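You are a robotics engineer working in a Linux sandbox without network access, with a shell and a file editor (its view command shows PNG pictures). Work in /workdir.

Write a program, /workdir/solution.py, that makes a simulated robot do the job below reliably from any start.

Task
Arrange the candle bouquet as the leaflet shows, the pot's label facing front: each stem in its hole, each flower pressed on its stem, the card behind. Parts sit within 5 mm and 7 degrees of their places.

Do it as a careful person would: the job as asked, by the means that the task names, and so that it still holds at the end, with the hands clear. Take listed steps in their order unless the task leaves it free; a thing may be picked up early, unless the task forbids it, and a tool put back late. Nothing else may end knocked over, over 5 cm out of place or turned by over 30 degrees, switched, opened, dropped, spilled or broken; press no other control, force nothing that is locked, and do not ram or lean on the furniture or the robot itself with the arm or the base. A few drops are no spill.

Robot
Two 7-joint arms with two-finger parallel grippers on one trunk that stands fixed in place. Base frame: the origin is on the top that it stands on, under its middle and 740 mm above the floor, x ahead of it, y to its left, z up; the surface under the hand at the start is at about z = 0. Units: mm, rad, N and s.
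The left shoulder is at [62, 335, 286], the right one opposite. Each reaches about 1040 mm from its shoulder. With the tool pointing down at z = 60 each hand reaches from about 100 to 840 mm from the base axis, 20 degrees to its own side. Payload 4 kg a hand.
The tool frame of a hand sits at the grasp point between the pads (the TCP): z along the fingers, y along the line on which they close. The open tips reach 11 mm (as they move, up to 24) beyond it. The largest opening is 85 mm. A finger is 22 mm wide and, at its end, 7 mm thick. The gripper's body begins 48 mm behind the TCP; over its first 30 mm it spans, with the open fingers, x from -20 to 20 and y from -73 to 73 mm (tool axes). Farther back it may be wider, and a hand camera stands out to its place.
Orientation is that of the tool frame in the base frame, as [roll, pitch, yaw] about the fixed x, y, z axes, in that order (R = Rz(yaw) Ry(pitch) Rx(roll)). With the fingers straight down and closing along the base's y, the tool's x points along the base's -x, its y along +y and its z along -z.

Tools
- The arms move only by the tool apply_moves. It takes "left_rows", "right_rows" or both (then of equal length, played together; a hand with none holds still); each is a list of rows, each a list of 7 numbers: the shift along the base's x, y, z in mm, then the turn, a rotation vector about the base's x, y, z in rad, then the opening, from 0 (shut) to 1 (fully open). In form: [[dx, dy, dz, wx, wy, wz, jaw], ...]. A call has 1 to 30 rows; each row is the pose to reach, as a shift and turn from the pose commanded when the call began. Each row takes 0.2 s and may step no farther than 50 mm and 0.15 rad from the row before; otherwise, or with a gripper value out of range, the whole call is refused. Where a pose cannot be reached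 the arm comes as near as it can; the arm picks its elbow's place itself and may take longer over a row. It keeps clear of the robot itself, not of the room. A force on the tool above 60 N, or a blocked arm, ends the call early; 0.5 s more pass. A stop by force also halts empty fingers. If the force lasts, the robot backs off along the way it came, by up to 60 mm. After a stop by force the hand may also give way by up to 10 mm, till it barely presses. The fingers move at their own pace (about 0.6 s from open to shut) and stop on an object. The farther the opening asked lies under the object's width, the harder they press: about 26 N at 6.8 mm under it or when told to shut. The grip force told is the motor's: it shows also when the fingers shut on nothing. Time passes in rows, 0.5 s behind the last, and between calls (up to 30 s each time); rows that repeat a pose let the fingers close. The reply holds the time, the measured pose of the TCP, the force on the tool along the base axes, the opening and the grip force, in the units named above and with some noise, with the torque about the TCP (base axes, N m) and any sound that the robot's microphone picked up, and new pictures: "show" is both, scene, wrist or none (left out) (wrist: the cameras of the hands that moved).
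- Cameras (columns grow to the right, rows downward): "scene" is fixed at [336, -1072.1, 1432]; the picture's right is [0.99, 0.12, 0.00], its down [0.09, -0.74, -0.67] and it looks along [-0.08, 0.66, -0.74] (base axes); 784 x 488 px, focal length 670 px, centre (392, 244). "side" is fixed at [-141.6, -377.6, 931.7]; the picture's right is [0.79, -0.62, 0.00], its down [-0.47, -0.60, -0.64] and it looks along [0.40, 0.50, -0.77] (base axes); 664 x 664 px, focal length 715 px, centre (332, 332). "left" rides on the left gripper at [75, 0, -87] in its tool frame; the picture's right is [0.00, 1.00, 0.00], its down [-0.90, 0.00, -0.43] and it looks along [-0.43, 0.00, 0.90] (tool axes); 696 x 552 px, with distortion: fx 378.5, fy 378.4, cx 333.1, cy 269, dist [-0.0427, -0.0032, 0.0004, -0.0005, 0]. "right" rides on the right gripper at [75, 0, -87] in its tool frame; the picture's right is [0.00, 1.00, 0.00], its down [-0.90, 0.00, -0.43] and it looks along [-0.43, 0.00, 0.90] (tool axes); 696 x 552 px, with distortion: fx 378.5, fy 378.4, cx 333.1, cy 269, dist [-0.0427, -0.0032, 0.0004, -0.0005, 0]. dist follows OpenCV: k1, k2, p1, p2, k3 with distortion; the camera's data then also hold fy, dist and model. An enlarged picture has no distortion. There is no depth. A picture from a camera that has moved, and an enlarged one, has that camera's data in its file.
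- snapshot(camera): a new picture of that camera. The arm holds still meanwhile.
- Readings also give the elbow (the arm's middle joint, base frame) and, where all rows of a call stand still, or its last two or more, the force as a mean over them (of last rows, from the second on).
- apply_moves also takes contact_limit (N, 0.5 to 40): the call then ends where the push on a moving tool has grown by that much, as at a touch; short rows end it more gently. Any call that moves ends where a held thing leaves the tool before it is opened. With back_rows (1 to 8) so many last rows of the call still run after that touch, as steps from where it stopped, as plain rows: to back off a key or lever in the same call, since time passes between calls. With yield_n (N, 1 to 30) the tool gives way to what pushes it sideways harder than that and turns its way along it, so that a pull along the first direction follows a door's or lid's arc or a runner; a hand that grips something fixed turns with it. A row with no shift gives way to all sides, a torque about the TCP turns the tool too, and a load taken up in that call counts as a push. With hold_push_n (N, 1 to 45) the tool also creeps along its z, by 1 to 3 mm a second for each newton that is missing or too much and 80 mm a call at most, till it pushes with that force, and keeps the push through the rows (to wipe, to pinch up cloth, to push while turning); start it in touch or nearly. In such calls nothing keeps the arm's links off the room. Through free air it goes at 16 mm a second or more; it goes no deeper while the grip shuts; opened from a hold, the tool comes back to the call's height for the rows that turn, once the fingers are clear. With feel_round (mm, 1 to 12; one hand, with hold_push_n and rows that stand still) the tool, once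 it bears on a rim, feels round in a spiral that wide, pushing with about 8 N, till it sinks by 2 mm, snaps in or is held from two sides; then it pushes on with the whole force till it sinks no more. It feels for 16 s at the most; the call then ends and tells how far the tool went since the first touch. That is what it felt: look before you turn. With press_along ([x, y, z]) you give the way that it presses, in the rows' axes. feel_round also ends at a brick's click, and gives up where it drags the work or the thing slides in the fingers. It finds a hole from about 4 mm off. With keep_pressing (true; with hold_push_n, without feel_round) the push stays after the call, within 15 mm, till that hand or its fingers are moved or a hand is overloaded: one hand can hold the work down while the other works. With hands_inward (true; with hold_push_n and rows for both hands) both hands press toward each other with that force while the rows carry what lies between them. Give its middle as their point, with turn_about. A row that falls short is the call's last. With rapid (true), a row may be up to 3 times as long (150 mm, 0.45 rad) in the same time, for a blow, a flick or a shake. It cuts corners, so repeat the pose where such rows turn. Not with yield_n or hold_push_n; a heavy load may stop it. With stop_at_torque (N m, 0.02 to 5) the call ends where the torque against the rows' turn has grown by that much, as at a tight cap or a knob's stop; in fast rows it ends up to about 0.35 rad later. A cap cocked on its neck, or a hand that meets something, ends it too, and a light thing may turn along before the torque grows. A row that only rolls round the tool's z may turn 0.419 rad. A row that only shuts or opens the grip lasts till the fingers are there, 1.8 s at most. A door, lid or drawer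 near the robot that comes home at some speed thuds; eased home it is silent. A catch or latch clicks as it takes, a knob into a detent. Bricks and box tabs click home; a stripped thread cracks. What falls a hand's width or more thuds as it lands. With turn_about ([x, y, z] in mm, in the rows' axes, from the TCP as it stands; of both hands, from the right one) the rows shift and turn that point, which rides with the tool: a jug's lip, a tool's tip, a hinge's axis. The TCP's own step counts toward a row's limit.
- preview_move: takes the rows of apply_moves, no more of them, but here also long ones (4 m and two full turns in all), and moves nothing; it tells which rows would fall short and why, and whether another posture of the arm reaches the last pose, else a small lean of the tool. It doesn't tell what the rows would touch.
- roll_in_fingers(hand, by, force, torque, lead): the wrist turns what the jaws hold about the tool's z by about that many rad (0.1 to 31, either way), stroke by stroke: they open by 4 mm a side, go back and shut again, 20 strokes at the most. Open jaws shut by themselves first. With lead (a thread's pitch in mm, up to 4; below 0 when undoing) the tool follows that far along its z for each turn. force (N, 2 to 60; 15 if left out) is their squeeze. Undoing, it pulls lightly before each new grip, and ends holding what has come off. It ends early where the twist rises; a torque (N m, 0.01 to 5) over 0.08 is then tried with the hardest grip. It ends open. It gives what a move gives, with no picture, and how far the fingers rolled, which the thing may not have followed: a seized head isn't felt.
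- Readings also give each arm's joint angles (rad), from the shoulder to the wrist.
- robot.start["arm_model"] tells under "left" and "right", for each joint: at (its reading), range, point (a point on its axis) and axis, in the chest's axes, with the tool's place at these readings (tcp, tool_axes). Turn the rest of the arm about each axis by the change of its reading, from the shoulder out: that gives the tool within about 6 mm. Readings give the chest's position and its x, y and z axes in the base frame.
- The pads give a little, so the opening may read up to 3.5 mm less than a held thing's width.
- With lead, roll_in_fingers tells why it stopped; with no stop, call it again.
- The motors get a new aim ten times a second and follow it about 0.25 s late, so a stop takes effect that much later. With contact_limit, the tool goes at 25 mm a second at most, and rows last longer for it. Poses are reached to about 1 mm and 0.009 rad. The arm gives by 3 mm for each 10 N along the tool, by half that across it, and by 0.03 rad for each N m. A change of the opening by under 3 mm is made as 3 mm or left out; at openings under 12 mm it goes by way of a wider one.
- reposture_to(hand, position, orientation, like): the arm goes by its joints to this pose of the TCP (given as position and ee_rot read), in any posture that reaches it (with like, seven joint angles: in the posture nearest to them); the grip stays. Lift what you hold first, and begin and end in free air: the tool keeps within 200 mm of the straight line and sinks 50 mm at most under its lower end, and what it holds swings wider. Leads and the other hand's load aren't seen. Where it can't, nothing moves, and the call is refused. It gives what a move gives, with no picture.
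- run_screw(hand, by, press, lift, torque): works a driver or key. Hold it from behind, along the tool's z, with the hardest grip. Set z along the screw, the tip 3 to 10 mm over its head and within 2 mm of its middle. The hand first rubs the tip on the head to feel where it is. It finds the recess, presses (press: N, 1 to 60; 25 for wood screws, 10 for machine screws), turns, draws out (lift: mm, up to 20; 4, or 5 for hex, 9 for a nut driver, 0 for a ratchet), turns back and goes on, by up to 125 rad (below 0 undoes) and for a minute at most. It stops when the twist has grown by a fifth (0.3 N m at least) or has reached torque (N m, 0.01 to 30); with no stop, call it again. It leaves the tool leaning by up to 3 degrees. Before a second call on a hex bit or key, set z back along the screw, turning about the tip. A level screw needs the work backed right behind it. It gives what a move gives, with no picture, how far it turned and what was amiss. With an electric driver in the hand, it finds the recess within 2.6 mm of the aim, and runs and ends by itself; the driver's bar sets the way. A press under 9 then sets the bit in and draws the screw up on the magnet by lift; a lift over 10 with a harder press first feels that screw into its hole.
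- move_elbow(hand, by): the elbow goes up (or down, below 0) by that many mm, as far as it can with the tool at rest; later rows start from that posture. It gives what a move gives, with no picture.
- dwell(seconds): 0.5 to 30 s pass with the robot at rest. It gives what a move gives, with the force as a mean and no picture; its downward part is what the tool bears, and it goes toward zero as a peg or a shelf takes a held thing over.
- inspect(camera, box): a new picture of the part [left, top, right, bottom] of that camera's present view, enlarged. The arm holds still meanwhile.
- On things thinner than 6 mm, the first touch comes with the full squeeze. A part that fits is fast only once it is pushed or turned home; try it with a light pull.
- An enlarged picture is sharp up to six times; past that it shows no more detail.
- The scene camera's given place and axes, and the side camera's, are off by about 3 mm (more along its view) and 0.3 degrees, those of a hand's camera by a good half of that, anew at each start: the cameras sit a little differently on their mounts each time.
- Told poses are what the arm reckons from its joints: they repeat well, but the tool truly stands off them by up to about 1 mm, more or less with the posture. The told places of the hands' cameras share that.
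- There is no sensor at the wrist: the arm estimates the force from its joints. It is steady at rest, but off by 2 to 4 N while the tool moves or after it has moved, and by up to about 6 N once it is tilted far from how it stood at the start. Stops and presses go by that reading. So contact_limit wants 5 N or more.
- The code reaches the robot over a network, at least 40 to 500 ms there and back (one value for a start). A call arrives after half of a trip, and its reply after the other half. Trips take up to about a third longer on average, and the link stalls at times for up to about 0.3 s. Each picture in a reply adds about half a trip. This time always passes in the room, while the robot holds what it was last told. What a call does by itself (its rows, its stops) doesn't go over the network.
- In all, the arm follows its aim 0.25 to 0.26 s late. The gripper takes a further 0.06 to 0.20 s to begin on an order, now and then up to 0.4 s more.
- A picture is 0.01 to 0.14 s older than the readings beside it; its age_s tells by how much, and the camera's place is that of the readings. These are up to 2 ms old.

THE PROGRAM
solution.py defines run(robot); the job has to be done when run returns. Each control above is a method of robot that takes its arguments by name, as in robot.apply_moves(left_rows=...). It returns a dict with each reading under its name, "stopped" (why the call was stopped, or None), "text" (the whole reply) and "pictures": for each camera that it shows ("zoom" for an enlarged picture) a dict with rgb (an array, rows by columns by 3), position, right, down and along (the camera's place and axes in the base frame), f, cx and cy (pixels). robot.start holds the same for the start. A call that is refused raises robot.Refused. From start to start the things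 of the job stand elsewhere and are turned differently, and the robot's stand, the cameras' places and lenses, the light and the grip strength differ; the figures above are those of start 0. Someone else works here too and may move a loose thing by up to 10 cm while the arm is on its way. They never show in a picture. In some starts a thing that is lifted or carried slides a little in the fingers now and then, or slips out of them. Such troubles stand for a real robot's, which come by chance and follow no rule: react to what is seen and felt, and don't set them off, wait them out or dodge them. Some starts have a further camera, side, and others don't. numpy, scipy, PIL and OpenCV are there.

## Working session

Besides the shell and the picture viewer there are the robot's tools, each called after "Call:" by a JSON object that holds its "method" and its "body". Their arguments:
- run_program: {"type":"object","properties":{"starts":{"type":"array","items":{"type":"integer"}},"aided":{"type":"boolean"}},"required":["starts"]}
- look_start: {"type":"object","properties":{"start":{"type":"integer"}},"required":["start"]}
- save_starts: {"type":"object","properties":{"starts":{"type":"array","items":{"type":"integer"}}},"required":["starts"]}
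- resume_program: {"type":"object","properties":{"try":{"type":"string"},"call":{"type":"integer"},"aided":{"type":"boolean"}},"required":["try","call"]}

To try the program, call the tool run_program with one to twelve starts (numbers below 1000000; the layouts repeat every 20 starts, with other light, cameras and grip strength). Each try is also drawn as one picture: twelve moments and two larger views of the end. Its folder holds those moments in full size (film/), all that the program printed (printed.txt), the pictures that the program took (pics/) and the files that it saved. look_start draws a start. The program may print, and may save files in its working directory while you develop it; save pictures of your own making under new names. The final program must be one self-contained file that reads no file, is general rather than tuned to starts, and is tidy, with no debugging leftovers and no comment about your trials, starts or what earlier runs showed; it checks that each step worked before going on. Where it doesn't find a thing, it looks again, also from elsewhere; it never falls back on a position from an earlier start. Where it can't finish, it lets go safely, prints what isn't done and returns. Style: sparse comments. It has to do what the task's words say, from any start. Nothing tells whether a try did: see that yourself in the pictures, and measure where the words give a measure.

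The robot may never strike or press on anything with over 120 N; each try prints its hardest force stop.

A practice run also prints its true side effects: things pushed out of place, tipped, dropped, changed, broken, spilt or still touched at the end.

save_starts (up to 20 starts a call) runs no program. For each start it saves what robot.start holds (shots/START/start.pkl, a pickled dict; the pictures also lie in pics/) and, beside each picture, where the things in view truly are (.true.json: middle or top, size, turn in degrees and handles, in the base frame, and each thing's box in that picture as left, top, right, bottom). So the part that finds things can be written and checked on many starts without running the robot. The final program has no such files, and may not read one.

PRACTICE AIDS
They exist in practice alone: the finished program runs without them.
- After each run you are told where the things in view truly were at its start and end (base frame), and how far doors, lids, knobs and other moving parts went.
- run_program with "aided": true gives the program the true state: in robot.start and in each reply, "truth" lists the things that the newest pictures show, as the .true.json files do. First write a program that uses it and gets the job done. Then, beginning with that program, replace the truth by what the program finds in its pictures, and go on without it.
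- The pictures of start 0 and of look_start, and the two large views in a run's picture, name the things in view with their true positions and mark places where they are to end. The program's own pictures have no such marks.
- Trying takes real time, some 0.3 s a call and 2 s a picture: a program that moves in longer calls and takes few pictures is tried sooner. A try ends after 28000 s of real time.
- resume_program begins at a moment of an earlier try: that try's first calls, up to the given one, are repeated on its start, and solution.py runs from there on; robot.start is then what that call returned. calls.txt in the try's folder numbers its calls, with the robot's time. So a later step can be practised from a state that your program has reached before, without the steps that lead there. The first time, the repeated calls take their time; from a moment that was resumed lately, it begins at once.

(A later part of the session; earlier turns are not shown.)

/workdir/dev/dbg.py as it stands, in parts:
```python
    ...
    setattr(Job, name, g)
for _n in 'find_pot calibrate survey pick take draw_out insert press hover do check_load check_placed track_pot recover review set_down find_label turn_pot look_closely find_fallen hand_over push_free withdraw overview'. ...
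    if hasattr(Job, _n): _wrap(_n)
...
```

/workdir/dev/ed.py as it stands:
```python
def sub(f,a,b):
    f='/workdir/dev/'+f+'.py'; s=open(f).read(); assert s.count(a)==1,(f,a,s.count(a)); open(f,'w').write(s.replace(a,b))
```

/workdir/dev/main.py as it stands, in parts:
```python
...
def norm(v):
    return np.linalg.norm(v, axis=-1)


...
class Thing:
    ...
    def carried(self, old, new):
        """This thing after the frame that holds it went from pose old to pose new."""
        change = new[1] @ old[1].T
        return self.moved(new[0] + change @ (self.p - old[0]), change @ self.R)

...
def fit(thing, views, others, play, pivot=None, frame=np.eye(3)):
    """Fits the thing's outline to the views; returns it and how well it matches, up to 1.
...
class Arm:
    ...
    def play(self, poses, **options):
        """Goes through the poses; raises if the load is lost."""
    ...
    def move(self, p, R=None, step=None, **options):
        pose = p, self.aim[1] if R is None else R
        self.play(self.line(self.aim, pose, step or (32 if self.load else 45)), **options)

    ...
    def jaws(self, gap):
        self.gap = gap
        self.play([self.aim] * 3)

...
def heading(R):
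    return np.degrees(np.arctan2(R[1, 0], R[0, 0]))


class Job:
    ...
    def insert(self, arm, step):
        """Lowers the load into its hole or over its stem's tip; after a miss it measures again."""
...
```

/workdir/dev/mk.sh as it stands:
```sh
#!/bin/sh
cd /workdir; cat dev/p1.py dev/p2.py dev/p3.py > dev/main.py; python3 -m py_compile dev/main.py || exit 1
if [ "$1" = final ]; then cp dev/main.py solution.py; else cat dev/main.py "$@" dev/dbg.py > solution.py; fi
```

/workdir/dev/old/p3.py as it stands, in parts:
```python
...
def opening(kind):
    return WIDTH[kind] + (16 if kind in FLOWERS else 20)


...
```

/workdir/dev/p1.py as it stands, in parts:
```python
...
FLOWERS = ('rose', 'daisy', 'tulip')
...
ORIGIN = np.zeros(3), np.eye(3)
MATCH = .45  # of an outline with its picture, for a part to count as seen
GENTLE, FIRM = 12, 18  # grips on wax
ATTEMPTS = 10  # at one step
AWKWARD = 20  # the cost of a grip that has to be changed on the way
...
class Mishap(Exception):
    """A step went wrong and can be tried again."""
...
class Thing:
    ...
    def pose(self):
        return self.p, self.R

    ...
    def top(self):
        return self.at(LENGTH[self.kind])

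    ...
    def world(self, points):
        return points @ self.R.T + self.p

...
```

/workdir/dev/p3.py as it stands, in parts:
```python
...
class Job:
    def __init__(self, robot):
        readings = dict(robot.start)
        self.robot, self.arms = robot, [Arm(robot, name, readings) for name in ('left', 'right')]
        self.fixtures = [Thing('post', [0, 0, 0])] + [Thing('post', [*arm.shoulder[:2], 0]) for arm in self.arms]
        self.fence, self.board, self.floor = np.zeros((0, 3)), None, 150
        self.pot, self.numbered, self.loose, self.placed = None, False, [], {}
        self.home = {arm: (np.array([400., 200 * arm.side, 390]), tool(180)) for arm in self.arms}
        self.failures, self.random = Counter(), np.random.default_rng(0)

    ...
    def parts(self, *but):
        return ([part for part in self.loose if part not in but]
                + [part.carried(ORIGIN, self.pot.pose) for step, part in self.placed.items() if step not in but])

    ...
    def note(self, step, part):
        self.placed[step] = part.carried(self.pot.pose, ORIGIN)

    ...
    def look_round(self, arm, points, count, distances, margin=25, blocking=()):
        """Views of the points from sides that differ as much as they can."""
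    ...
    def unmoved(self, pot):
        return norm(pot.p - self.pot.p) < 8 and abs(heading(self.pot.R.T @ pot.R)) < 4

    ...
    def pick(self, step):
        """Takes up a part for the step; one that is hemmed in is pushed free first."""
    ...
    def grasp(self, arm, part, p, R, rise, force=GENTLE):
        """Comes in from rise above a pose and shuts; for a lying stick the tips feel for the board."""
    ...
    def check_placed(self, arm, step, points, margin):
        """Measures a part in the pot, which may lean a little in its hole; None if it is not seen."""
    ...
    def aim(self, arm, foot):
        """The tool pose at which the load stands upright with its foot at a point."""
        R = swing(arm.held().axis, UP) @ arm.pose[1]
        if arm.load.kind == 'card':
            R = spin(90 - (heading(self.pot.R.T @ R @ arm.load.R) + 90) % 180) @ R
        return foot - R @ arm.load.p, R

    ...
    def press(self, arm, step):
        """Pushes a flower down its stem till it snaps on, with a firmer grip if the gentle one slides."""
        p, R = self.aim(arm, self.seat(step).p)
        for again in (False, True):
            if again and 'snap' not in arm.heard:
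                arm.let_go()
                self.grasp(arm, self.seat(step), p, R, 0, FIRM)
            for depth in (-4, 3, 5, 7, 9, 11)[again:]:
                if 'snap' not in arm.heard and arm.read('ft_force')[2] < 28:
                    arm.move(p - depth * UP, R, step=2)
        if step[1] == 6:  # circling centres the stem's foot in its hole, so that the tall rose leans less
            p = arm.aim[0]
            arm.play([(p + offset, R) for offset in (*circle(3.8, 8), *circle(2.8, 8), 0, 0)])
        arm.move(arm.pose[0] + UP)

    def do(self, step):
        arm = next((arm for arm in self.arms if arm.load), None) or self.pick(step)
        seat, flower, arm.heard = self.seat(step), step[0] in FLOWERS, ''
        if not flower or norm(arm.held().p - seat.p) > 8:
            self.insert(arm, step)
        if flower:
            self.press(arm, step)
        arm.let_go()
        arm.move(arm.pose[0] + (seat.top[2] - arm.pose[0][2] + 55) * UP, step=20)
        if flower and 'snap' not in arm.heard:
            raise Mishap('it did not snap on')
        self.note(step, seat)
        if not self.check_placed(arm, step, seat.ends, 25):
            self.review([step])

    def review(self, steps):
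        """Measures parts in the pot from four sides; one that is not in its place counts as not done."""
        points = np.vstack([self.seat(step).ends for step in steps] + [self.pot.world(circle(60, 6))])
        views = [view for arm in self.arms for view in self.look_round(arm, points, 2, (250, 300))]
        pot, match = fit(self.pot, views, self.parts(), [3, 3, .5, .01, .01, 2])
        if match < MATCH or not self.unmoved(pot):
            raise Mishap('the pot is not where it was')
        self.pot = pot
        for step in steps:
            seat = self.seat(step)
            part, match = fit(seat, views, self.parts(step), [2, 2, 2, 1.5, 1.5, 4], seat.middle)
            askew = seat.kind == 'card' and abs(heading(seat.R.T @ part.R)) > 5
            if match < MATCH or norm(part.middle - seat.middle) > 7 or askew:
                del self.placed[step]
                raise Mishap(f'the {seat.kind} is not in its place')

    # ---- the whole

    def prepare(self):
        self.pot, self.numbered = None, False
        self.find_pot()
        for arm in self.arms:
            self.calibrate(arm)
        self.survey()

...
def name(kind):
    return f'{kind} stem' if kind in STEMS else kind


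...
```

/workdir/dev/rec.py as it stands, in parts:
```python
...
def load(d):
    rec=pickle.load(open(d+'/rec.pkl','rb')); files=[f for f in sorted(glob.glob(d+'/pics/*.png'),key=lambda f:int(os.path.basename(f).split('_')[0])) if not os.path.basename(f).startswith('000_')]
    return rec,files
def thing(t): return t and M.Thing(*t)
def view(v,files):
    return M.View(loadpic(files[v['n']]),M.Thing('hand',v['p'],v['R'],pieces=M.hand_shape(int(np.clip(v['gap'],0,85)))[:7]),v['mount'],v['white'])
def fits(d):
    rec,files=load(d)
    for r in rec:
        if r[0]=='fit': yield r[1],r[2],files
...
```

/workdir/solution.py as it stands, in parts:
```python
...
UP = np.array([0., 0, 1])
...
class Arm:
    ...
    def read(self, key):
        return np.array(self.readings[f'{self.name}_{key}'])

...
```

```bash
cd /workdir; cat dev/rec.py | head -40; python3 - <<'E'
import sys,glob,pickle
sys.path.insert(0,'dev')
import numpy as np
for d in sorted(glob.glob('runs/02[3-9]_*')+glob.glob('runs/03[01]_*')+glob.glob('runs/043_*')):
    try: R=pickle.load(open(d+'/rec.pkl','rb'))
    except Exception as e: continue
    out=[];P=None
    for r in R:
        if r[0]=='pic' and r[3]:
            for x in r[3]:
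                if 'pot' in x['name']: P=np.array(x['centre'])
            for x in r[3]:
                if 'rose' in x['name'] and P is not None and abs(x['centre'][2]-182)<1.5 and np.linalg.norm((x['centre']-P)[:2])<9:
                    out.append(np.linalg.norm((x['centre']-P)[:2]))
    if out: print(d[5:].replace('start',''), ' '.join('%.1f'%out[i] for i in sorted({0,min(1,len(out)-1),len(out)//2,len(out)-1})), end=' | ')
E
```

```text
import sys; sys.path.insert(0,'dev')
from common import *
import pickle, main as M
def load(d):
    rec=pickle.load(open(d+'/rec.pkl','rb')); files=[f for f in sorted(glob.glob(d+'/pics/*.png'),key=lambda f:int(os.path.basename(f).split('_')[0])) if not os.path.basename(f).startswith('000_')]
    return rec,files
def thing(t): return t and M.Thing(*t)
def view(v,files):
    return M.View(loadpic(files[v['n']]),M.Thing('hand',v['p'],v['R'],pieces=M.hand_shape(int(np.clip(v['gap'],0,85)))[:7]),v['mount'],v['white'])
def fits(d):
    rec,files=load(d)
    for r in rec:
        if r[0]=='fit': yield r[1],r[2],files
def refit(f,files,**over):
    vs=[view(v,files) for v in f['views']]; f={**f,**over}; others=[thing(o) for o in f['others']]
    t,m=M.fit(thing(f['thing']),vs,others,f['play'],f['pivot'],f['frame'],**f['k'])
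    return t,m,vs,others
def show(f,files,t=None,text=''):
    ims=[]
    for v in f['views']:
        im=draw(M,view(v,files),t or thing(f['out']),[thing(o) for o in f['others']])
        cv2.putText(im,f"{text} {f['thing'][0]} pic{v['n']} m{np.max(f['match']):.2f}",(5,25),0,.8,(255,255,255),2); ims.append(im)
    return ims
if __name__=='__main__':
    import re
    ims=[]
    for d in sys.argv[3:]:
        for tag,f,files in fits(d):
            if re.search(sys.argv[1],f"{tag} {f['thing'][0]} pic{f['views'][-1]['n']} "): ims+=show(f,files,text=d.split('start')[1]+' '+tag)
    cols=int(sys.argv[2]); print(len(ims)); mont(ims[:cols*(cols)],cols,w=min(696,1560//cols))
023_40 3.2 3.2 4.0 4.0 | 023_42 3.0 3.0 3.0 3.0 | 023_43 5.0 5.0 5.0 5.0 | 024_44 2.2 2.2 2.2 2.2 | 024_45 3.2 3.2 3.2 3.2 | 024_46 2.0 2.0 2.0 2.0 | 024_47 4.5 4.5 4.5 4.5 | 024_48 2.2 2.2 2.2 2.2 | 024_49 1.4 1.4 1.4 1.4 | 026_50 3.2 3.2 3.2 3.2 | 026_51 3.0 3.0 3.0 3.0 | 026_52 3.2 3.2 4.1 4.1 | 026_53 4.0 4.0 4.0 4.0 | 027_30 4.2 4.2 5.0 5.0 | 027_32 2.0 3.2 4.1 3.6 | 028_30 4.1 4.1 5.1 5.1 | 028_31 2.2 2.2 2.2 2.2 | 028_32 4.0 4.0 5.0 5.0 | 029_54 4.1 4.1 4.1 4.1 | 029_55 3.2 3.2 3.2 3.2 | 029_56 2.0 2.0 2.2 2.2 | 029_59 4.0 4.0 4.1 4.1 | 030_61 3.2 3.2 3.2 3.2 | 030_62 4.1 4.1 4.1 4.1 | 030_63 2.8 2.8 3.6 3.6 | 030_64 3.2 3.2 3.2 3.2 | 030_65 3.6 3.6 3.6 4.5 | 031_67 3.2 3.2 3.2 3.2 | 031_69 4.0 4.0 4.0 4.0 | 031_71 3.2 3.2 3.2 3.2 | 043_59 3.6 3.6 3.6 3.6 | 043_67 4.2 4.2 4.2 4.2 | 
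```

```bash
cd /workdir; awk '/do \[\(.rose., 6/{p=1} /do \[\(.card/{p=0} p' runs/044_start76/log.txt | tail -19 | cut -c1-150
```

```text
 549.8 insert ['right', ('rose', 6)]
 551.2     . r 4 [ 315.6 -370.9   97.3] F [0.4 1.  1.3] g 42.0 14.1 q [-0.2  0.5 -0.1  2.1  0.1  0.9  0. ] 
 551.2 hover ['right', ('rose', 6)]
 554.4     . r 5 [ 315.3 -371.9  237.8] F [1.1 0.9 0.3] g 42.0 13.6 q [-0.2  0.3 -0.1  1.9  0.1  1.4  0.1] 
 557.7     . r 12 [315.1 -70.2 236.5] F [0.3 1.1 1.5] g 42.0 13.8 q [ 0.6  0.5 -0.6  1.6  0.4  1.5  0.3] 
 558.5     . r 1 [315.1 -71.3 229.5] F [0.6 1.3 1. ] g 42.3 14.5 q [ 0.6  0.5 -0.6  1.6  0.4  1.5  0.3] 
 558.5   fit check_load rose pic [70] moved [-0.1 -1.2 -0.2] tilt 1.8 match 98 err None None 0.4s
 558.5   fit track_pot pot pic [71] moved [1.  0.3 0.4] tilt 0.0 match 100 err None None 0.3s
 558.5   fit check_placed long pic [72] moved [ 0.2  0.3 -0.1] tilt 1.3 match 73 err None None 0.3s
 561.3     . r 1 [315.8 -72.9 212.3] F [1.7 0.9 0. ] g 42.3 14.7 q [ 0.6  0.5 -0.6  1.7  0.5  1.4  0.2] 
 563.3     . r 7 [316.  -73.2 197.4] F [1.1 2.2 0.2] g 42.3 14.7 q [ 0.6  0.5 -0.6  1.7  0.5  1.4  0.2] 
 563.3 press ['right', ('rose', 6)]
 564.4     . r 2 [315.8 -70.6 197.7] F [0.1 1.7 0. ] g 42.3 14.4 q [ 0.6  0.5 -0.6  1.7  0.5  1.4  0.2] 
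 565.9     . r 4 [316.5 -69.8 193.5] F [1.2 1.1 6.8] g 42.3 15.2 q [ 0.6  0.5 -0.6  1.7  0.5  1.4  0.2] ['heard: snap']
 570.2     . r 18 [316.4 -70.4 192.7] F [0.1 0.6 6. ] g 42.3 14.4 q [ 0.6  0.5 -0.6  1.7  0.5  1.3  0.2] 
 571.1     . r 1 [316.7 -70.2 193.3] F [ 0.4  0.8 -0.1] g 42.3 15.0 q [ 0.6  0.5 -0.6  1.7  0.5  1.4  0.2] 
 572.6     . r 3 [316.6 -70.2 193.3] F [0.2 0.8 0.2] g 58.9 0.0 q [ 0.6  0.5 -0.6  1.7  0.5  1.4  0.2] 
 574.1     . r 4 [316.9 -71.1 261.2] F [ 0.   1.1 -0.2] g 58.9 0.1 q [ 0.5  0.5 -0.6  1.6  0.4  1.5  0.3] 
 574.1   fit check_placed rose pic [73] moved [ 2.8 -1.5  0.1] tilt 1.8 match 95 err None None 0.4s
```

```bash
cd /workdir; grep -n " 574.1 s\| 565.9 s" runs/044_start76/calls.txt; cat > dev/leanx.py <<'E'
import numpy as np
from scipy.spatial.transform import Rotation
VARIANTS = 'ABCDE'; N = 7
def run(robot):
    S = dict(robot.start); rng = np.random.default_rng(1); out = open('lean.txt', 'w', buffering=1)
    pos = lambda: np.array(S['right_position'])
    R = Rotation.from_euler('xyz', S['right_ee_rot']).as_matrix()
    X = R[:, 0] * [1, 1, 0]; X /= np.linalg.norm(X); UP = np.array([0, 0, 1.]); Y = np.cross(UP, X)
    def rows(shifts, gap): S.update(robot.apply_moves(right_rows=[[*map(float, s), 0, 0, 0, gap / 85] for s in shifts]))
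    def goto(p, gap):
        d = p - pos(); n = int(np.linalg.norm(d) / 20) + 1
        rows([d * (i + 1) / n for i in range(n)], gap)
    def truth():
        T = robot.snapshot(camera='right')['truth']
        return np.array(max((x['centre'] for x in T if 'rose' in x['name']), key=lambda c: c[2]), float), T
    c, T = truth(); P = np.array([*next(x['centre'] for x in T if 'pot' in x['name'])[:2], 182.])
    o = 11.5 * UP; top = pos()
    circle = lambda r: [r * np.array([np.cos(a), np.sin(a), 0]) for a in np.arange(8) * np.pi / 4]
    Z = np.zeros(3)
    for i in range(N):
        for v in VARIANTS:
            goto(c + o + 30 * UP, 58); goto(c + o, 58); rows([Z] * 3, 44.5); rows([Z] * 3, 37)
            held = pos() - c; a = rng.uniform(0, 6.28); d = np.array([np.cos(a), np.sin(a), 0])
            m = (P + held - pos()) * [1, 1, 0] - 2.5 * UP
            rows([m + 3 * d, m + 6 * d, m + 6 * d, m + 3 * d, m, m], 37)
            s = rng.choice([-1, 1])
            line = lambda e, far, end, z=0: [s * t * e + z * UP for t in (-far / 2, -far, -far, -far / 2, 0, end, end)]
            pat = dict(A=circle(3.8) + circle(2.8) + [Z, Z], B=line(X, 6, 2), C=line(Y, 6, 2), D=line(X, 6, 2, 2.5),
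                       E=circle(3.8) + circle(2.8) + [s * 2 * X] * 2)[v]
            rows(pat, 37); f = S['right_ft_force'][2]
            if v != 'D': rows([2 * UP], 37)
            at = pos() - held - P
            rows([Z] * 3, 58); goto(top, 58)
            c0, _ = truth(); robot.dwell(seconds=30); robot.dwell(seconds=30); robot.dwell(seconds=30); c, _ = truth()
            loc = lambda q: '%.1f %.1f' % (s * q @ X, s * q @ Y)
            print(v, '%.1f %.1f' % (np.linalg.norm((c0 - P)[:2]), np.linalg.norm((c - P)[:2])), '| at', loc(at), 'end', loc(c - P), 'F', f, 'grip', c[2], file=out)
E
cp dev/leanx.py solution.py
```

```text
289:289 565.9 s apply_moves
293:293 574.1 s apply_moves
```

Call:
{"method": "resume_program", "body": {"try": "044_start76", "call": 293, "aided": true}}

```text
start 76: the program ran to its end; ended at 4305 s after 484 calls; force stops 0; side effects: none; picture: runs/045_start76/film.png
truly, at the start (base frame, mm): long stem middle [438.0, 120.0, 78.0], turned -90.0 degrees; medium stem middle [339.0, 121.0, 63.0], turned -90.0 degrees; medium stem middle [389.0, 121.0, 63.0], turned -90.0 degrees; short stem middle [240.0, 120.0, 48.0], turned -90.0 degrees; short stem middle [190.0, 120.0, 48.0], turned -90.0 degrees; short stem middle [290.0, 120.0, 48.0], turned -90.0 degrees; card pick middle [317.0, 228.0, 98.0], turned -90.0 degrees; wax rose middle [315.0, -370.0, 49.0], turned -90.0 degrees; wax tulip middle [410.0, -370.0, 51.0], turned -90.0 degrees; wax tulip middle [220.0, -275.0, 51.0], turned -90.0 degrees; wax daisy middle [220.0, -370.0, 45.0], turned -90.0 degrees; wax rose middle [410.0, -275.0, 49.0], turned -90.0 degrees; wax daisy middle [315.0, -275.0, 45.0], turned -90.0 degrees; flower pot middle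 [315.0, -70.0, 44.0], turned -90.0 degrees; bouquet leaflet middle [585.0, -70.0, 133.0], turned -90.0 degrees; pale work board middle [315.0, -70.0, 19.0], turned -90.0 degrees
truly, at the end (base frame, mm): long stem middle [315.0, -69.0, 103.0], turned -110.0 degrees; medium stem middle [342.0, -22.0, 88.0], turned -81.0 degrees; medium stem middle [341.0, -119.0, 88.0], turned -90.0 degrees; short stem middle [258.0, -70.0, 73.0], turned -90.0 degrees; short stem middle [286.0, -118.0, 73.0], turned -99.0 degrees; short stem middle [286.0, -22.0, 73.0], turned -81.0 degrees; card pick middle [321.0, 229.0, 97.0], turned -90.0 degrees; wax rose middle [317.0, -68.0, 182.0], turned -15.0 degrees; wax tulip middle [339.0, -119.0, 154.0], turned -80.0 degrees; wax tulip middle [340.0, -24.0, 154.0], turned -87.0 degrees; wax daisy middle [285.0, -117.0, 118.0], turned -89.0 degrees; wax rose middle [256.0, -70.0, 122.0], turned -90.0 degrees; wax daisy middle [285.0, -23.0, 118.0], turned -95.0 degrees; flower pot middle [315.0, -70.0, 44.0], turned -90.0 degrees; pale work board middle [315.0, -70.0, 19.0], turned -90.0 degrees; bouquet leaflet middle [585.0, -70.0, 133.0], turned -90.0 degrees
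```

```bash
cd /workdir; sort -s -k1,1 $(ls -d runs/04[5-9]_start76 | tail -1)/lean.txt
```

```text
A 2.2 2.2 | at 0.5 -0.1 end -1.0 -2.0 F 5.7 grip 182.0
A 2.8 2.8 | at -0.5 -0.1 end 2.0 2.0 F 3.9 grip 182.0
A 4.0 4.0 | at -0.5 -0.3 end 0.0 -4.0 F 5.5 grip 182.0
A 3.0 3.0 | at 0.1 0.3 end -0.0 3.0 F 2.4 grip 182.0
A 2.0 2.0 | at -0.5 -0.6 end -0.0 2.0 F 2.4 grip 182.0
A 2.0 2.0 | at 0.1 -0.6 end 0.0 -2.0 F 4.4 grip 182.0
A 3.2 3.2 | at 0.4 0.1 end 1.0 -3.0 F 5.0 grip 182.0
B 2.8 2.8 | at 2.1 -0.5 end 2.0 -2.0 F 4.8 grip 182.0
B 4.0 4.0 | at 2.1 -0.3 end 0.0 -4.0 F 5.3 grip 182.0
B 2.2 2.2 | at 2.8 -0.8 end -1.0 2.0 F 3.3 grip 182.0
B 3.6 3.6 | at 1.5 0.7 end 2.0 3.0 F 4.0 grip 182.0
B 2.8 2.8 | at 1.8 -0.1 end 2.0 2.0 F 3.1 grip 182.0
B 2.8 2.8 | at 1.7 -0.2 end 2.0 2.0 F 4.9 grip 182.0
B 2.8 2.8 | at 2.8 -0.4 end 2.0 -2.0 F 4.0 grip 182.0
C 2.0 2.0 | at -0.8 1.1 end -2.0 -0.0 F 3.5 grip 182.0
C 2.0 2.0 | at -0.2 1.2 end -0.0 2.0 F 3.6 grip 182.0
C 3.6 3.6 | at -0.5 0.9 end -2.0 -3.0 F 2.3 grip 182.0
C 2.0 2.0 | at -0.9 1.6 end -0.0 2.0 F 3.0 grip 182.0
C 3.2 3.2 | at -0.1 1.8 end -1.0 3.0 F 3.3 grip 182.0
C 3.2 3.2 | at -0.5 1.7 end -1.0 -3.0 F 4.5 grip 182.0
C 3.2 3.2 | at -0.3 0.9 end -1.0 -3.0 F 5.5 grip 182.0
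D 2.8 2.8 | at 1.8 0.1 end -2.0 2.0 F 0.6 grip 182.0
D 4.0 4.0 | at 1.6 0.0 end 0.0 -4.0 F 1.3 grip 182.0
D 3.6 3.6 | at 1.9 0.1 end 2.0 3.0 F -0.3 grip 182.0
D 2.2 2.2 | at 2.2 0.4 end 2.0 -1.0 F -0.4 grip 182.0
D 2.8 2.8 | at 1.7 -0.2 end 2.0 -2.0 F -0.1 grip 182.0
D 2.2 2.2 | at 1.7 -0.1 end 1.0 -2.0 F -0.1 grip 182.0
D 2.2 2.2 | at 1.7 0.4 end 2.0 -1.0 F 0.8 grip 182.0
E 4.2 4.2 | at 2.3 0.4 end 3.0 3.0 F 5.4 grip 182.0
E 2.0 2.0 | at 2.0 0.3 end 2.0 0.0 F 3.5 grip 182.0
E 3.6 3.6 | at 1.6 0.6 end 3.0 2.0 F 5.2 grip 182.0
E 2.2 2.2 | at 1.7 0.5 end 2.0 1.0 F 1.4 grip 182.0
E 3.2 3.2 | at 1.4 -0.5 end -1.0 -3.0 F 3.0 grip 182.0
E 2.2 2.2 | at 2.4 0.1 end 2.0 1.0 F 3.1 grip 182.0
E 2.8 2.8 | at 1.9 -0.3 end 2.0 -2.0 F 3.7 grip 182.0
```

```bash
cd /workdir; python3 - <<'E'
import sys,glob,pickle
sys.path.insert(0,'dev')
import numpy as np
for d in ['023_start40','026_start52','027_start30','027_start32','028_start30','028_start32','030_start63','030_start65','023_start43']:
    R=pickle.load(open('runs/'+d+'/rec.pkl','rb')); out=[];P=None;last=None
    for r in R:
        if r[0]=='pic' and r[3]:
            for x in r[3]:
                if 'pot' in x['name']: P=np.array(x['centre'])
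            for x in r[3]:
                if 'rose' in x['name'] and P is not None and abs(x['centre'][2]-182)<1.5 and np.linalg.norm((x['centre']-P)[:2])<9:
                    s=(tuple(int(v) for v in (x['centre']-P)[:2]),tuple(int(v) for v in P[:2]))
                    if s!=last: out.append(f"{r[2]}#{r[1]}{s[0]}"+('P!' if last and last[1]!=s[1] else ''))
                    last=s
    print(d,' '.join(out))
E
cat > dev/lm.py <<'E'
import sys; sys.path.insert(0,'dev')
from rec import *
E=[]
for d in sys.argv[1:]:
    try: F=list(fits(d))
    except Exception: continue
    pot=None
    for tag,f,files in F:
        if tag=='track_pot': pot,pt=thing(f['out']),f['truth']
        if tag=='check_placed' and f['thing'][0]=='rose' and f['thing'][1][2]>150 and f['truth'] and pt:
            true=(np.array(f['truth']['centre'])-pt['centre'])[:2]; a=(thing(f['out']).middle-pot.p)[:2]
            E.append((*true,*a))
E=np.array(E); print(len(E),'err mean',(E[:,2:]-E[:,:2]).mean(0).round(2),'sd',(E[:,2:]-E[:,:2]).std(0).round(2))
print(' '.join('%.1f/%.1f'%(np.hypot(*e[:2]),np.hypot(*e[2:])) for e in sorted(E,key=lambda e:np.hypot(*e[:2]))))
E
python3 dev/lm.py runs/02[3-9]_* runs/03[01]_* runs/043_*
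```

```text
023_start40 check_placed#114(-3, 1) check_placed#118(-4, 0)
026_start52 check_placed#73(-3, -1) find_pot#75(-4, -1)
027_start30 check_placed#75(-3, 3) find_pot#89(-2, 5)P! find_pot#93(0, 5)P!
027_start32 check_placed#73(0, 2) take#74(-3, 1)P! check_placed#77(-4, 1) find_pot#86(-3, 2)P!
028_start30 check_placed#90(-4, 1) check_placed#94(-5, 1)
028_start32 check_placed#77(4, 0) check_load#79(5, 0)
030_start63 check_placed#99(2, 2) check_load#101(2, 3)
030_start65 check_placed#73(-3, 2) check_placed#125(-4, 2)
023_start43 check_placed#118(-5, 0)
32 err mean [ 0.18 -0.1 ] sd [0.45 0.56]
1.4/1.7 2.0/3.1 2.0/1.4 2.0/2.0 2.2/2.3 2.2/2.1 2.2/2.2 2.8/3.4 3.0/2.9 3.0/2.6 3.2/2.4 3.2/3.6 3.2/1.9 3.2/3.7 3.2/3.4 3.2/3.7 3.2/2.9 3.2/3.0 3.2/2.4 3.6/3.5 3.6/4.1 4.0/3.7 4.0/4.6 4.0/4.0 4.0/4.1 4.1/4.1 4.1/3.7 4.1/3.4 4.2/4.5 4.2/4.0 4.5/3.8 5.0/5.0
```

```bash
cd /workdir; python3 - <<'E'
s=open('dev/leanx.py').read()
s=s.replace("VARIANTS = 'ABCDE'; N = 7","VARIANTS = 'AFGH'; N = 11")
s=s.replace("rows([Z] * 3, 44.5); rows([Z] * 3, 37)","G = 38.5 if v == 'H' else 37; rows([Z] * 3, 44.5); rows([Z] * 3, G)")
s=s.replace("m, m], 37)","m, m], G)").replace("rows(pat, 37)","rows(pat, G)").replace("rows([2 * UP], 37)","rows([2 * UP], G)")
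s=s.replace("+ [s * 2 * X] * 2)[v]","+ [s * 2 * X] * 2)[dict(A='A', F='A', G='B', H='A')[v]]")
s=s.replace("            rows([Z] * 3, 58); goto(top, 58)","            if v != 'A':\n                for g in (40.2, 43.4, 46.6)[v == 'H':]: rows([Z] * 2, g)\n            rows([Z] * 3, 58); goto(top, 58)")
s=s.replace("c0, _ = truth(); robot.dwell(seconds=30); robot.dwell(seconds=30); robot.dwell(seconds=30); c, _ = truth()","robot.dwell(seconds=2); c, _ = truth(); c0 = c")
open('solution.py','w').write(s)
E
python3 -m py_compile solution.py
```

```text
(no output)
```

Call:
{"method": "resume_program", "body": {"try": "044_start76", "call": 293, "aided": true}}

```text
start 76: the program ran to its end; ended at 1466 s after 573 calls; force stops 0; side effects: none; picture: runs/046_start76/film.png
truly, at the start (base frame, mm): long stem middle [438.0, 120.0, 78.0], turned -90.0 degrees; medium stem middle [339.0, 121.0, 63.0], turned -90.0 degrees; medium stem middle [389.0, 121.0, 63.0], turned -90.0 degrees; short stem middle [240.0, 120.0, 48.0], turned -90.0 degrees; short stem middle [190.0, 120.0, 48.0], turned -90.0 degrees; short stem middle [290.0, 120.0, 48.0], turned -90.0 degrees; card pick middle [317.0, 228.0, 98.0], turned -90.0 degrees; wax rose middle [315.0, -370.0, 49.0], turned -90.0 degrees; wax tulip middle [410.0, -370.0, 51.0], turned -90.0 degrees; wax tulip middle [220.0, -275.0, 51.0], turned -90.0 degrees; wax daisy middle [220.0, -370.0, 45.0], turned -90.0 degrees; wax rose middle [410.0, -275.0, 49.0], turned -90.0 degrees; wax daisy middle [315.0, -275.0, 45.0], turned -90.0 degrees; flower pot middle [315.0, -70.0, 44.0], turned -90.0 degrees; bouquet leaflet middle [585.0, -70.0, 133.0], turned -90.0 degrees; pale work board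 middle [315.0, -70.0, 19.0], turned -90.0 degrees
truly, at the end (base frame, mm): long stem middle [316.0, -71.0, 103.0], turned -110.0 degrees; medium stem middle [342.0, -22.0, 88.0], turned -81.0 degrees; medium stem middle [341.0, -119.0, 88.0], turned -90.0 degrees; short stem middle [258.0, -70.0, 73.0], turned -90.0 degrees; short stem middle [286.0, -118.0, 73.0], turned -99.0 degrees; short stem middle [286.0, -22.0, 73.0], turned -81.0 degrees; card pick middle [321.0, 229.0, 97.0], turned -90.0 degrees; wax rose middle [317.0, -72.0, 182.0], turned -15.0 degrees; wax tulip middle [339.0, -119.0, 154.0], turned -80.0 degrees; wax tulip middle [340.0, -24.0, 154.0], turned -87.0 degrees; wax daisy middle [285.0, -117.0, 118.0], turned -89.0 degrees; wax rose middle [256.0, -70.0, 122.0], turned -90.0 degrees; wax daisy middle [285.0, -23.0, 118.0], turned -95.0 degrees; flower pot middle [315.0, -70.0, 44.0], turned -90.0 degrees; pale work board middle [315.0, -70.0, 19.0], turned -90.0 degrees; bouquet leaflet middle [585.0, -70.0, 133.0], turned -90.0 degrees
```

```bash
cd /workdir; awk '{a[$1]=a[$1]" "$3"("$9","$10")"; s[$1]+=$3; n[$1]++} END{for(k in a) print k, s[k]/n[k], a[k]}' $(ls -d runs/04[5-9]_start76 | tail -1)/lean.txt | sed 's/\.0\([,)]\)/\1/g'
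```

```text
A 3.00909  4.0(0,-4) 4.1(1,4) 2.8(-2,2) 3.6(-2,-3) 3.0(-0,3) 3.6(3,2) 2.0(0,-2) 3.0(0,-3) 2.0(0,-2) 3.0(-0,3) 2.0(0,-2)
F 3.51818  4.2(-3,-3) 2.8(-2,2) 3.6(-3,-2) 4.1(4,1) 2.8(-2,-2) 4.1(4,1) 2.8(-2,-2) 4.1(4,1) 3.2(-3,-1) 3.0(-0,3) 4.0(4,0)
G 3.2  3.2(3,1) 1.4(1,-1) 3.0(3,0) 3.6(-3,2) 3.2(-3,-1) 3.6(-2,3) 2.2(2,1) 4.1(4,-1) 4.1(-4,-1) 3.6(3,-2) 3.2(-3,1)
H 2.68182  4.1(4,1) 3.0(3,0) 3.6(-3,2) 2.2(-1,2) 2.0(-0,2) 3.0(0,-3) 2.2(1,-2) 3.0(0,-3) 2.2(-2,1) 1.4(1,-1) 2.8(-2,-2)
```

```bash
cd /workdir; python3 dev/rec.py 'review card pic81' 2 runs/044_start78
```

```text
4
```

View /workdir/dev/m.png

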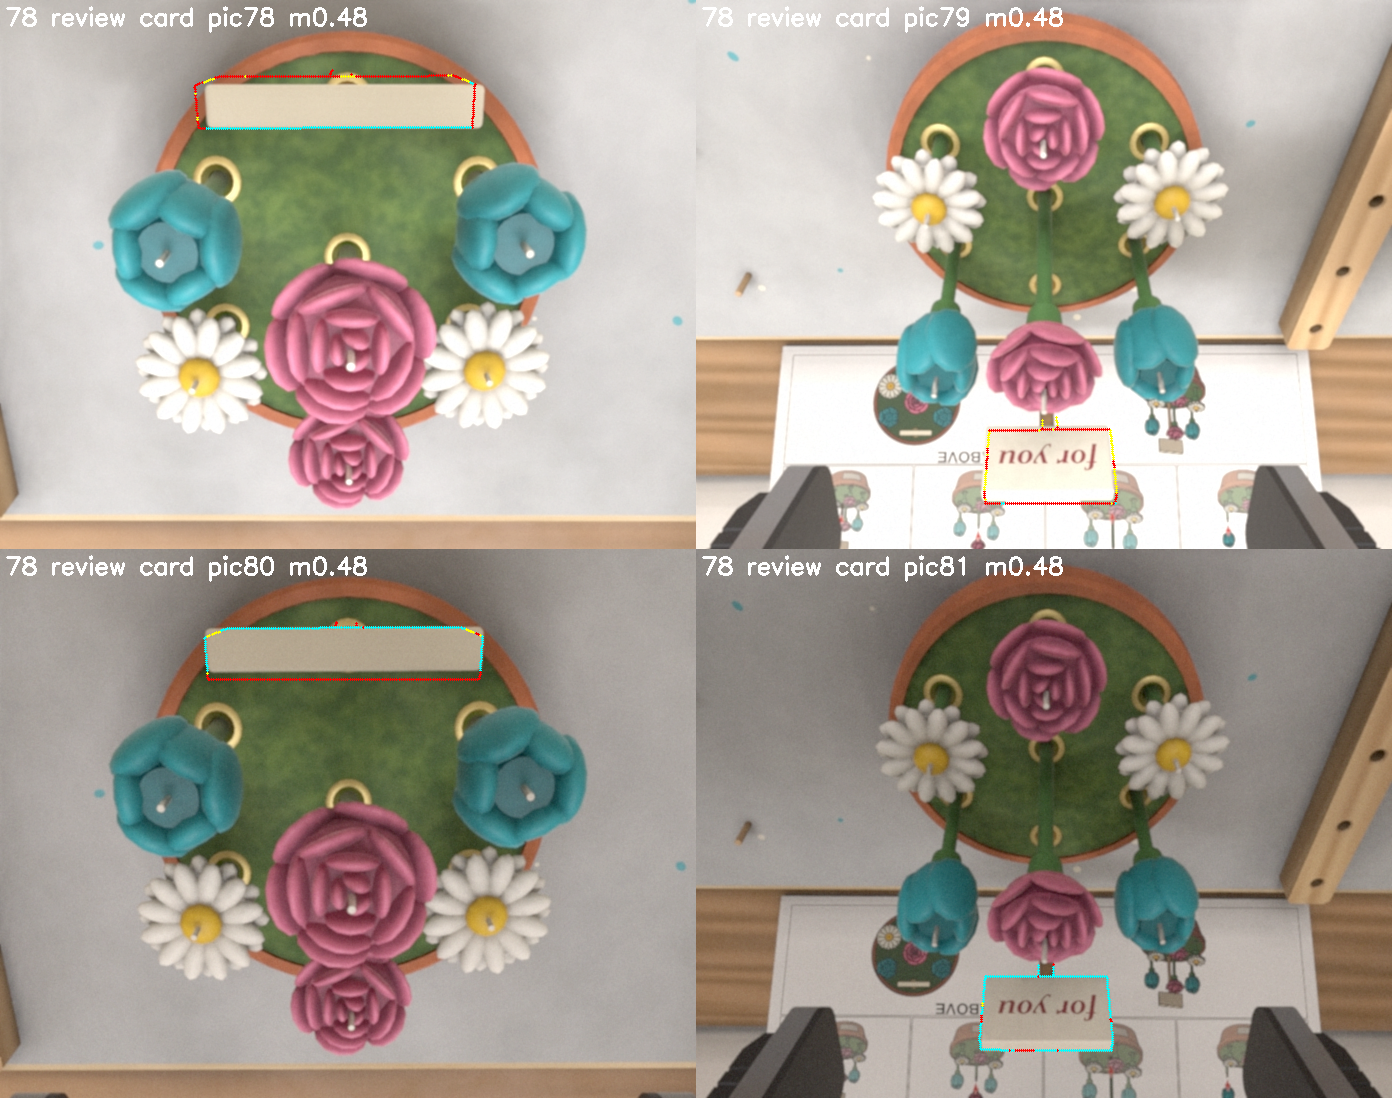

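```bash
cd /workdir; cat > dev/rv.py <<'E'
import sys; sys.path.insert(0,'dev')
from rec import *
from multiprocessing import Pool
def one(d):
    try: F=[(f,files) for tag,f,files in fits(d) if tag=='review'][-8:]
    except Exception: return ''
    if len(F)<8 or F[0][0]['thing'][0]!='pot': return ''
    files=F[0][1]; vs=[view(v,files) for v in F[0][0]['views']]; out=[]
    for sub in (vs[:2],vs[2:]):
        f=F[0][0]; p0=thing(f['out']); pot,pm=M.fit(thing(f['thing']),sub,[thing(o) for o in f['others']],f['play'])
        dev,ms=[],[]
        for f,_ in F[1:]:
            seat=thing(f['thing']).carried(p0.pose,pot.pose)
            t,m=M.fit(seat,sub,[thing(o) for o in f['others']],f['play'],seat.middle)
            dev.append(M.norm(t.middle-seat.middle)); ms.append(m)
        out.append('pot %.2f fl %.1f card %.1f %.0fd m %.2f'%(pm,max(dev[:-1]),dev[-1],abs(M.heading(seat.R.T@t.R)),min(ms)))
    j=[M.norm(thing(f['out']).middle-thing(f['thing']).middle) for f,_ in F[1:]]
    return d[5:]+' joint %.1f %.1f | '%(max(j[:-1]),j[-1])+' | '.join(out)
if __name__=='__main__':
    for r in Pool(4).imap(one,sys.argv[1:]):
        if r: print(r)
E
OMP_NUM_THREADS=1 python3 dev/rv.py runs/044_* runs/043_* runs/026_* runs/030_start6[1-4]
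```

```text
044_start72 joint 3.9 1.5 | pot 0.98 fl 3.9 card 1.5 0d m 0.89 | pot 0.99 fl 3.9 card 1.5 0d m 0.88
044_start73 joint 3.4 2.4 | pot 1.00 fl 3.6 card 2.4 0d m 0.88 | pot 0.98 fl 3.4 card 2.5 0d m 0.88
044_start74 joint 3.2 1.4 | pot 0.96 fl 3.9 card 3.1 0d m 0.90 | pot 0.97 fl 3.4 card 2.8 0d m 0.91
044_start75 joint 4.0 2.0 | pot 1.00 fl 3.6 card 2.3 0d m 0.90 | pot 0.98 fl 3.6 card 2.3 0d m 0.89
044_start76 joint 4.6 1.9 | pot 0.98 fl 4.5 card 1.7 0d m 0.84 | pot 0.99 fl 4.5 card 1.8 0d m 0.91
044_start77 joint 3.6 2.5 | pot 0.96 fl 3.6 card 2.7 0d m 0.83 | pot 0.95 fl 3.6 card 2.7 0d m 0.92
044_start78 joint 5.7 2.5 | pot 0.96 fl 4.6 card 2.4 0d m 0.87 | pot 0.97 fl 4.6 card 2.5 0d m 0.86
044_start79 joint 5.1 5.3 | pot 0.99 fl 4.1 card 2.2 0d m 0.91 | pot 0.96 fl 3.9 card 2.5 0d m 0.88
043_start59 joint 3.4 2.7 | pot 0.96 fl 4.2 card 2.0 0d m 0.93 | pot 0.91 fl 3.9 card 2.0 0d m 0.92
043_start67 joint 4.5 0.8 | pot 0.96 fl 3.9 card 0.4 0d m 0.90 | pot 0.93 fl 4.2 card 0.5 0d m 0.91
026_start53 joint 4.1 1.7 | pot 0.99 fl 3.9 card 1.7 1d m 0.86 | pot 0.99 fl 4.0 card 1.6 1d m 0.91
030_start61 joint 4.0 1.1 | pot 1.00 fl 3.7 card 2.6 0d m 0.89 | pot 0.95 fl 3.6 card 2.6 0d m 0.90
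030_start62 joint 3.2 2.3 | pot 0.97 fl 3.6 card 2.4 0d m 0.87 | pot 0.87 fl 3.5 card 2.3 0d m 0.87
030_start63 joint 3.9 3.9 | pot 0.97 fl 3.5 card 1.7 0d m 0.91 | pot 0.96 fl 3.2 card 1.5 0d m 0.91
030_start64 joint 4.6 2.7 | pot 1.00 fl 3.6 card 2.6 0d m 0.89 | pot 0.95 fl 3.5 card 2.7 0d m 0.86
```

```bash
cd /workdir/dev; python3 - <<'E'
from ed import sub
sub('p1', "GENTLE, FIRM = 12, 18  # grips on wax\n", "LIGHT, GENTLE, FIRM = 8, 12, 18  # grips on wax\n")
sub('p3', "        self.pot, self.numbered, self.loose, self.placed = None, False, [], {}\n",
          "        self.pot, self.numbered, self.loose, self.placed, self.snapped = None, False, [], {}, set()\n")
s=open('p3.py').read()
a=s.index("        if step[1] == 6:  # circling"); b=s.index("    # ---- the whole")
new='''        arm.move(arm.pose[0] + UP)
        if 'snap' in arm.heard:
            self.snapped.add(step)

    def leave(self, arm, step):
        """Lets go of a part in the pot and checks it from above."""
        seat, arm.load = self.seat(step), None
        arm.jaws(opening(seat.kind))
        arm.move(arm.pose[0] + (seat.top[2] - arm.pose[0][2] + 55) * UP, step=20)
        if seat.kind in FLOWERS and step not in self.snapped:
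            self.loose.append(seat)
            raise Mishap('it did not snap on')
        self.note(step, seat)
        if not self.check_placed(arm, step, seat.ends, 25):
            self.review([step])

    def straighten(self, arm, step, p, R):
        """While the tall rose leans much in its hole, circles it to centre the stem's foot."""
        for _ in range(6):
            rose = self.placed[step].carried(ORIGIN, self.pot.pose)
            lean = (rose.middle - self.seat(step).middle) * [1, 1, 0]
            if norm(lean) < 3.2 or norm(arm.pose[0] - p) > 100:
                return
            self.grasp(arm, rose, p + lean, R, 40, LIGHT)
            arm.load = None  # it stays in the pot, whatever happens next
            arm.play([(p - 2 * UP + offset, R) for offset in (0, *circle(3.8, 8), *circle(2.8, 8), 0, 2 * UP)])
            self.leave(arm, step)

    def do(self, step):
        arm = next((arm for arm in self.arms if arm.load), None) or self.pick(step)
        flower, arm.heard = step[0] in FLOWERS, ''
        if not flower or norm(arm.held().p - self.seat(step).p) > 8:
            self.snapped.discard(step)
            self.insert(arm, step)
        if flower and step not in self.snapped:
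            self.press(arm, step)
        upright = self.aim(arm, self.seat(step).p)
        self.leave(arm, step)
        if flower and step[1] == 6:
            self.straighten(arm, step, *upright)

    def in_place(self, step, views):
        seat = self.seat(step)
        part, match = fit(seat, views, self.parts(step), [2, 2, 2, 1.5, 1.5, 4], seat.middle)
        askew = seat.kind == 'card' and abs(heading(seat.R.T @ part.R)) > 5
        return match > MATCH and norm(part.middle - seat.middle) < 6 and not askew

    def review(self, steps):
        """Measures parts in the pot from three sides; one that neither camera finds in its place is not done."""
        for arm in self.arms:
            points = np.vstack([self.seat(step).ends for step in steps] + [self.pot.world(circle(60, 6))])
            views = self.look_round(arm, points, 3, (250, 300))
            pot, match = fit(self.pot, views, self.parts(), [3, 3, .5, .01, .01, 2])
            if match < MATCH or not self.unmoved(pot):
                raise Mishap('the pot is not where it was')
            self.pot = pot
            steps = [step for step in steps if not self.in_place(step, views)]
            if not steps:
                return
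        del self.placed[steps[0]]
        self.loose.append(self.seat(steps[0]))
        raise Mishap(f'the {name(steps[0][0])} is not in its place')

'''
open('p3.py','w').write(s[:a]+new+s[b:])
E
grep -n "def fit" -A42 p1.py | head -75; grep -n "class Thing" -A50 p1.py
```

```text
451:def fit(thing, views, others, play, pivot=None, frame=np.eye(3)):
452-    """Fits the thing's outline to the views; returns it and how well it matches, up to 1.
453-
454-    play is how far it may be from where it is thought to be: three shifts and three turns
455-    (degrees) about pivot, along frame's axes.
456-    """
457-    pivot = thing.p if pivot is None else pivot
458-    play = np.append(play[:3], np.radians(play[3:]))
459-
460-    def posed(x):
461-        change = turn(frame @ (x * play)[3:])
462-        return thing.carried((pivot, np.eye(3)), (pivot + frame @ (x * play)[:3], change))
463-
464-    x = first_guess(posed, views, others)
465-    for reach in (1.5, 1, .6, .5):
466-        edges = [find_edges(view, posed(x), others, reach) for view in views]
467-        x = adjust(lambda x: np.concatenate([edge_errors(v, posed(x), e) for v, e in zip(views, edges)]),
468-                   np.vstack(edges)[:, 9], x, 1 + 4 * reach)
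469-    good = np.concatenate([(abs(edge_errors(v, posed(x), e)) < 2) * e[:, 9] for v, e in zip(views, edges)])
470-    tints = np.vstack(edges)[:, 10].astype(int)
471-    counts = np.bincount(tints, minlength=1) + 1e-9
472-    shares = np.bincount(tints, good, 1) / counts
473-    return posed(x), np.exp(np.average(np.log(.1 + .9 * shares), weights=counts ** .5)) * min(len(good) / 15, 1)
474-
475-
476-class Probe(NamedTuple):
477-    """Spots in a thing's frame that show a tint or, with a weight under 0, must not show it."""
478-    points: np.ndarray
479-    tint: str
480-    aside: float = 0  # how far to each side the tint has ended
481-    weight: float = 1
482-    facing: tuple = (-1, 1)  # the cosines between axis and sight line at which the spots are seen
483-
484-
485-def probes(kind):
486-    def line(*heights):
487-        return np.outer(heights, UP)
488-    if kind == 'pot':
489-        return [Probe(np.vstack([circle(32, 6, 0, 30), circle(62, 6, 0, 30)]), 'moss'),
490-                Probe(circle(75, 12), 'clay'),
491-                Probe(np.vstack([hole + circle(7.3, 4) for hole in HOLES]), 'brass')]
492-    if kind == 'card':
493-        return [Probe(line(*range(5, 130, 12)), 'wood', 7),
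175:class Thing:
176-    """A shape at a pose. A part's origin is its foot, and its lowest `sunk` mm are out of sight."""
177-
178-    def __init__(self, kind, p, R=np.eye(3), sunk=-np.inf, pieces=None):
179-        self.kind, self.p, self.R, self.sunk = kind, np.array(p, float), R, sunk
180-        self.pieces = pieces or SHAPES[kind]
181-
182-    @property
183-    def pose(self):
184-        return self.p, self.R
185-
186-    @property
187-    def axis(self):
188-        return self.R[:, 2]
189-
190-    @property
191-    def top(self):
192-        return self.at(LENGTH[self.kind])
193-
194-    @property
195-    def middle(self):
196-        return self.at(LENGTH[self.kind] / 2)
197-
198-    @property
199-    def ends(self):
200-        return np.array([self.at(max(self.sunk, 0)), self.top])
201-
202-    @property
203-    def bottom(self):
204-        return min(self.world(piece.points)[:, 2].min() for piece in self.pieces)
205-
206-    def at(self, height):
207-        return self.p + height * self.axis
208-
209-    def world(self, points):
210-        return points @ self.R.T + self.p
211-
212-    def local(self, points):
213-        return (points - self.p) @ self.R
214-
215-    def moved(self, p, R):
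216-        return Thing(self.kind, p, R, self.sunk, self.pieces)
217-
218-    def carried(self, old, new):
219-        """This thing after the frame that holds it went from pose old to pose new."""
220-        change = new[1] @ old[1].T
221-        return self.moved(new[0] + change @ (self.p - old[0]), change @ self.R)
222-
223-    def cloud(self):
224-        return self.world(np.vstack([skin_of(piece) for piece in self.pieces]))
225-
```

```bash
cd /workdir/dev; python3 - <<'E'
from ed import sub
sub('p3', '''        """Lets go of a part in the pot and checks it from above."""''', '''        """Lets go of a part in the pot and checks it; returns it if it could be measured from above."""''')
s=open('p3.py').read()
a=s.index("        if not self.check_placed(arm, step, seat.ends, 25):"); b=s.index("    def do(self, step):")
s=s[:a]+'''        return self.check_placed(arm, step, seat.ends, 25) or self.review([step])

    def leave_upright(self, arm, step):
        """Lets go of the tall rose; while it leans much in its hole, circles it to centre the stem's foot."""
        seat = self.seat(step)
        p, R = self.aim(arm, seat.p)
        rose = self.leave(arm, step)
        for _ in range(6):
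            if not rose or norm((rose.middle - seat.middle)[:2]) < 3.2:
                return
            self.grasp(arm, rose, p + (rose.middle - seat.middle) * [1, 1, 0], R, 40, LIGHT)
            arm.load = None  # it stays in the pot, whatever happens next
            arm.play([(p - 2 * UP + offset, R) for offset in (0, *circle(3.8, 8), *circle(2.8, 8), 0, 2 * UP)])
            rose = self.leave(arm, step)

'''+s[b:]
open('p3.py','w').write(s)
sub('p3','''        upright = self.aim(arm, self.seat(step).p)
        self.leave(arm, step)
        if flower and step[1] == 6:
            self.straighten(arm, step, *upright)
''','''        if step == ('rose', 6):
            self.leave_upright(arm, step)
        else:
            self.leave(arm, step)
''')
sub('dbg',"'find_pot calibrate","'leave_upright find_pot calibrate")
E
cat > false.py <<'E'


# ======== practice only: false alarms and an unheard press ========
import os as _os
_seed = int(_os.getcwd().split('start')[-1])
_in_place, _press = Job.in_place, Job.press
_alarm = Counter({[('card', 0), ('tulip', 5), ('daisy', 2)][_seed % 3]: 2})
def _in_place2(self, step, views):
    ok = _in_place(self, step, views); _alarm[step] -= 1
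    return ok and _alarm[step] < 0
Job.in_place = _in_place2
_skip = {[('daisy', 4), ('rose', 6), ('tulip', 1)][_seed % 3]}
def _press2(self, arm, step):
    if step in _skip: return _skip.clear()
    return _press(self, arm, step)
Job.press = _press2
E
cd ..; dev/mk.sh dev/false.py; awk 'length>118' dev/main.py
```

```text
(no output)
```

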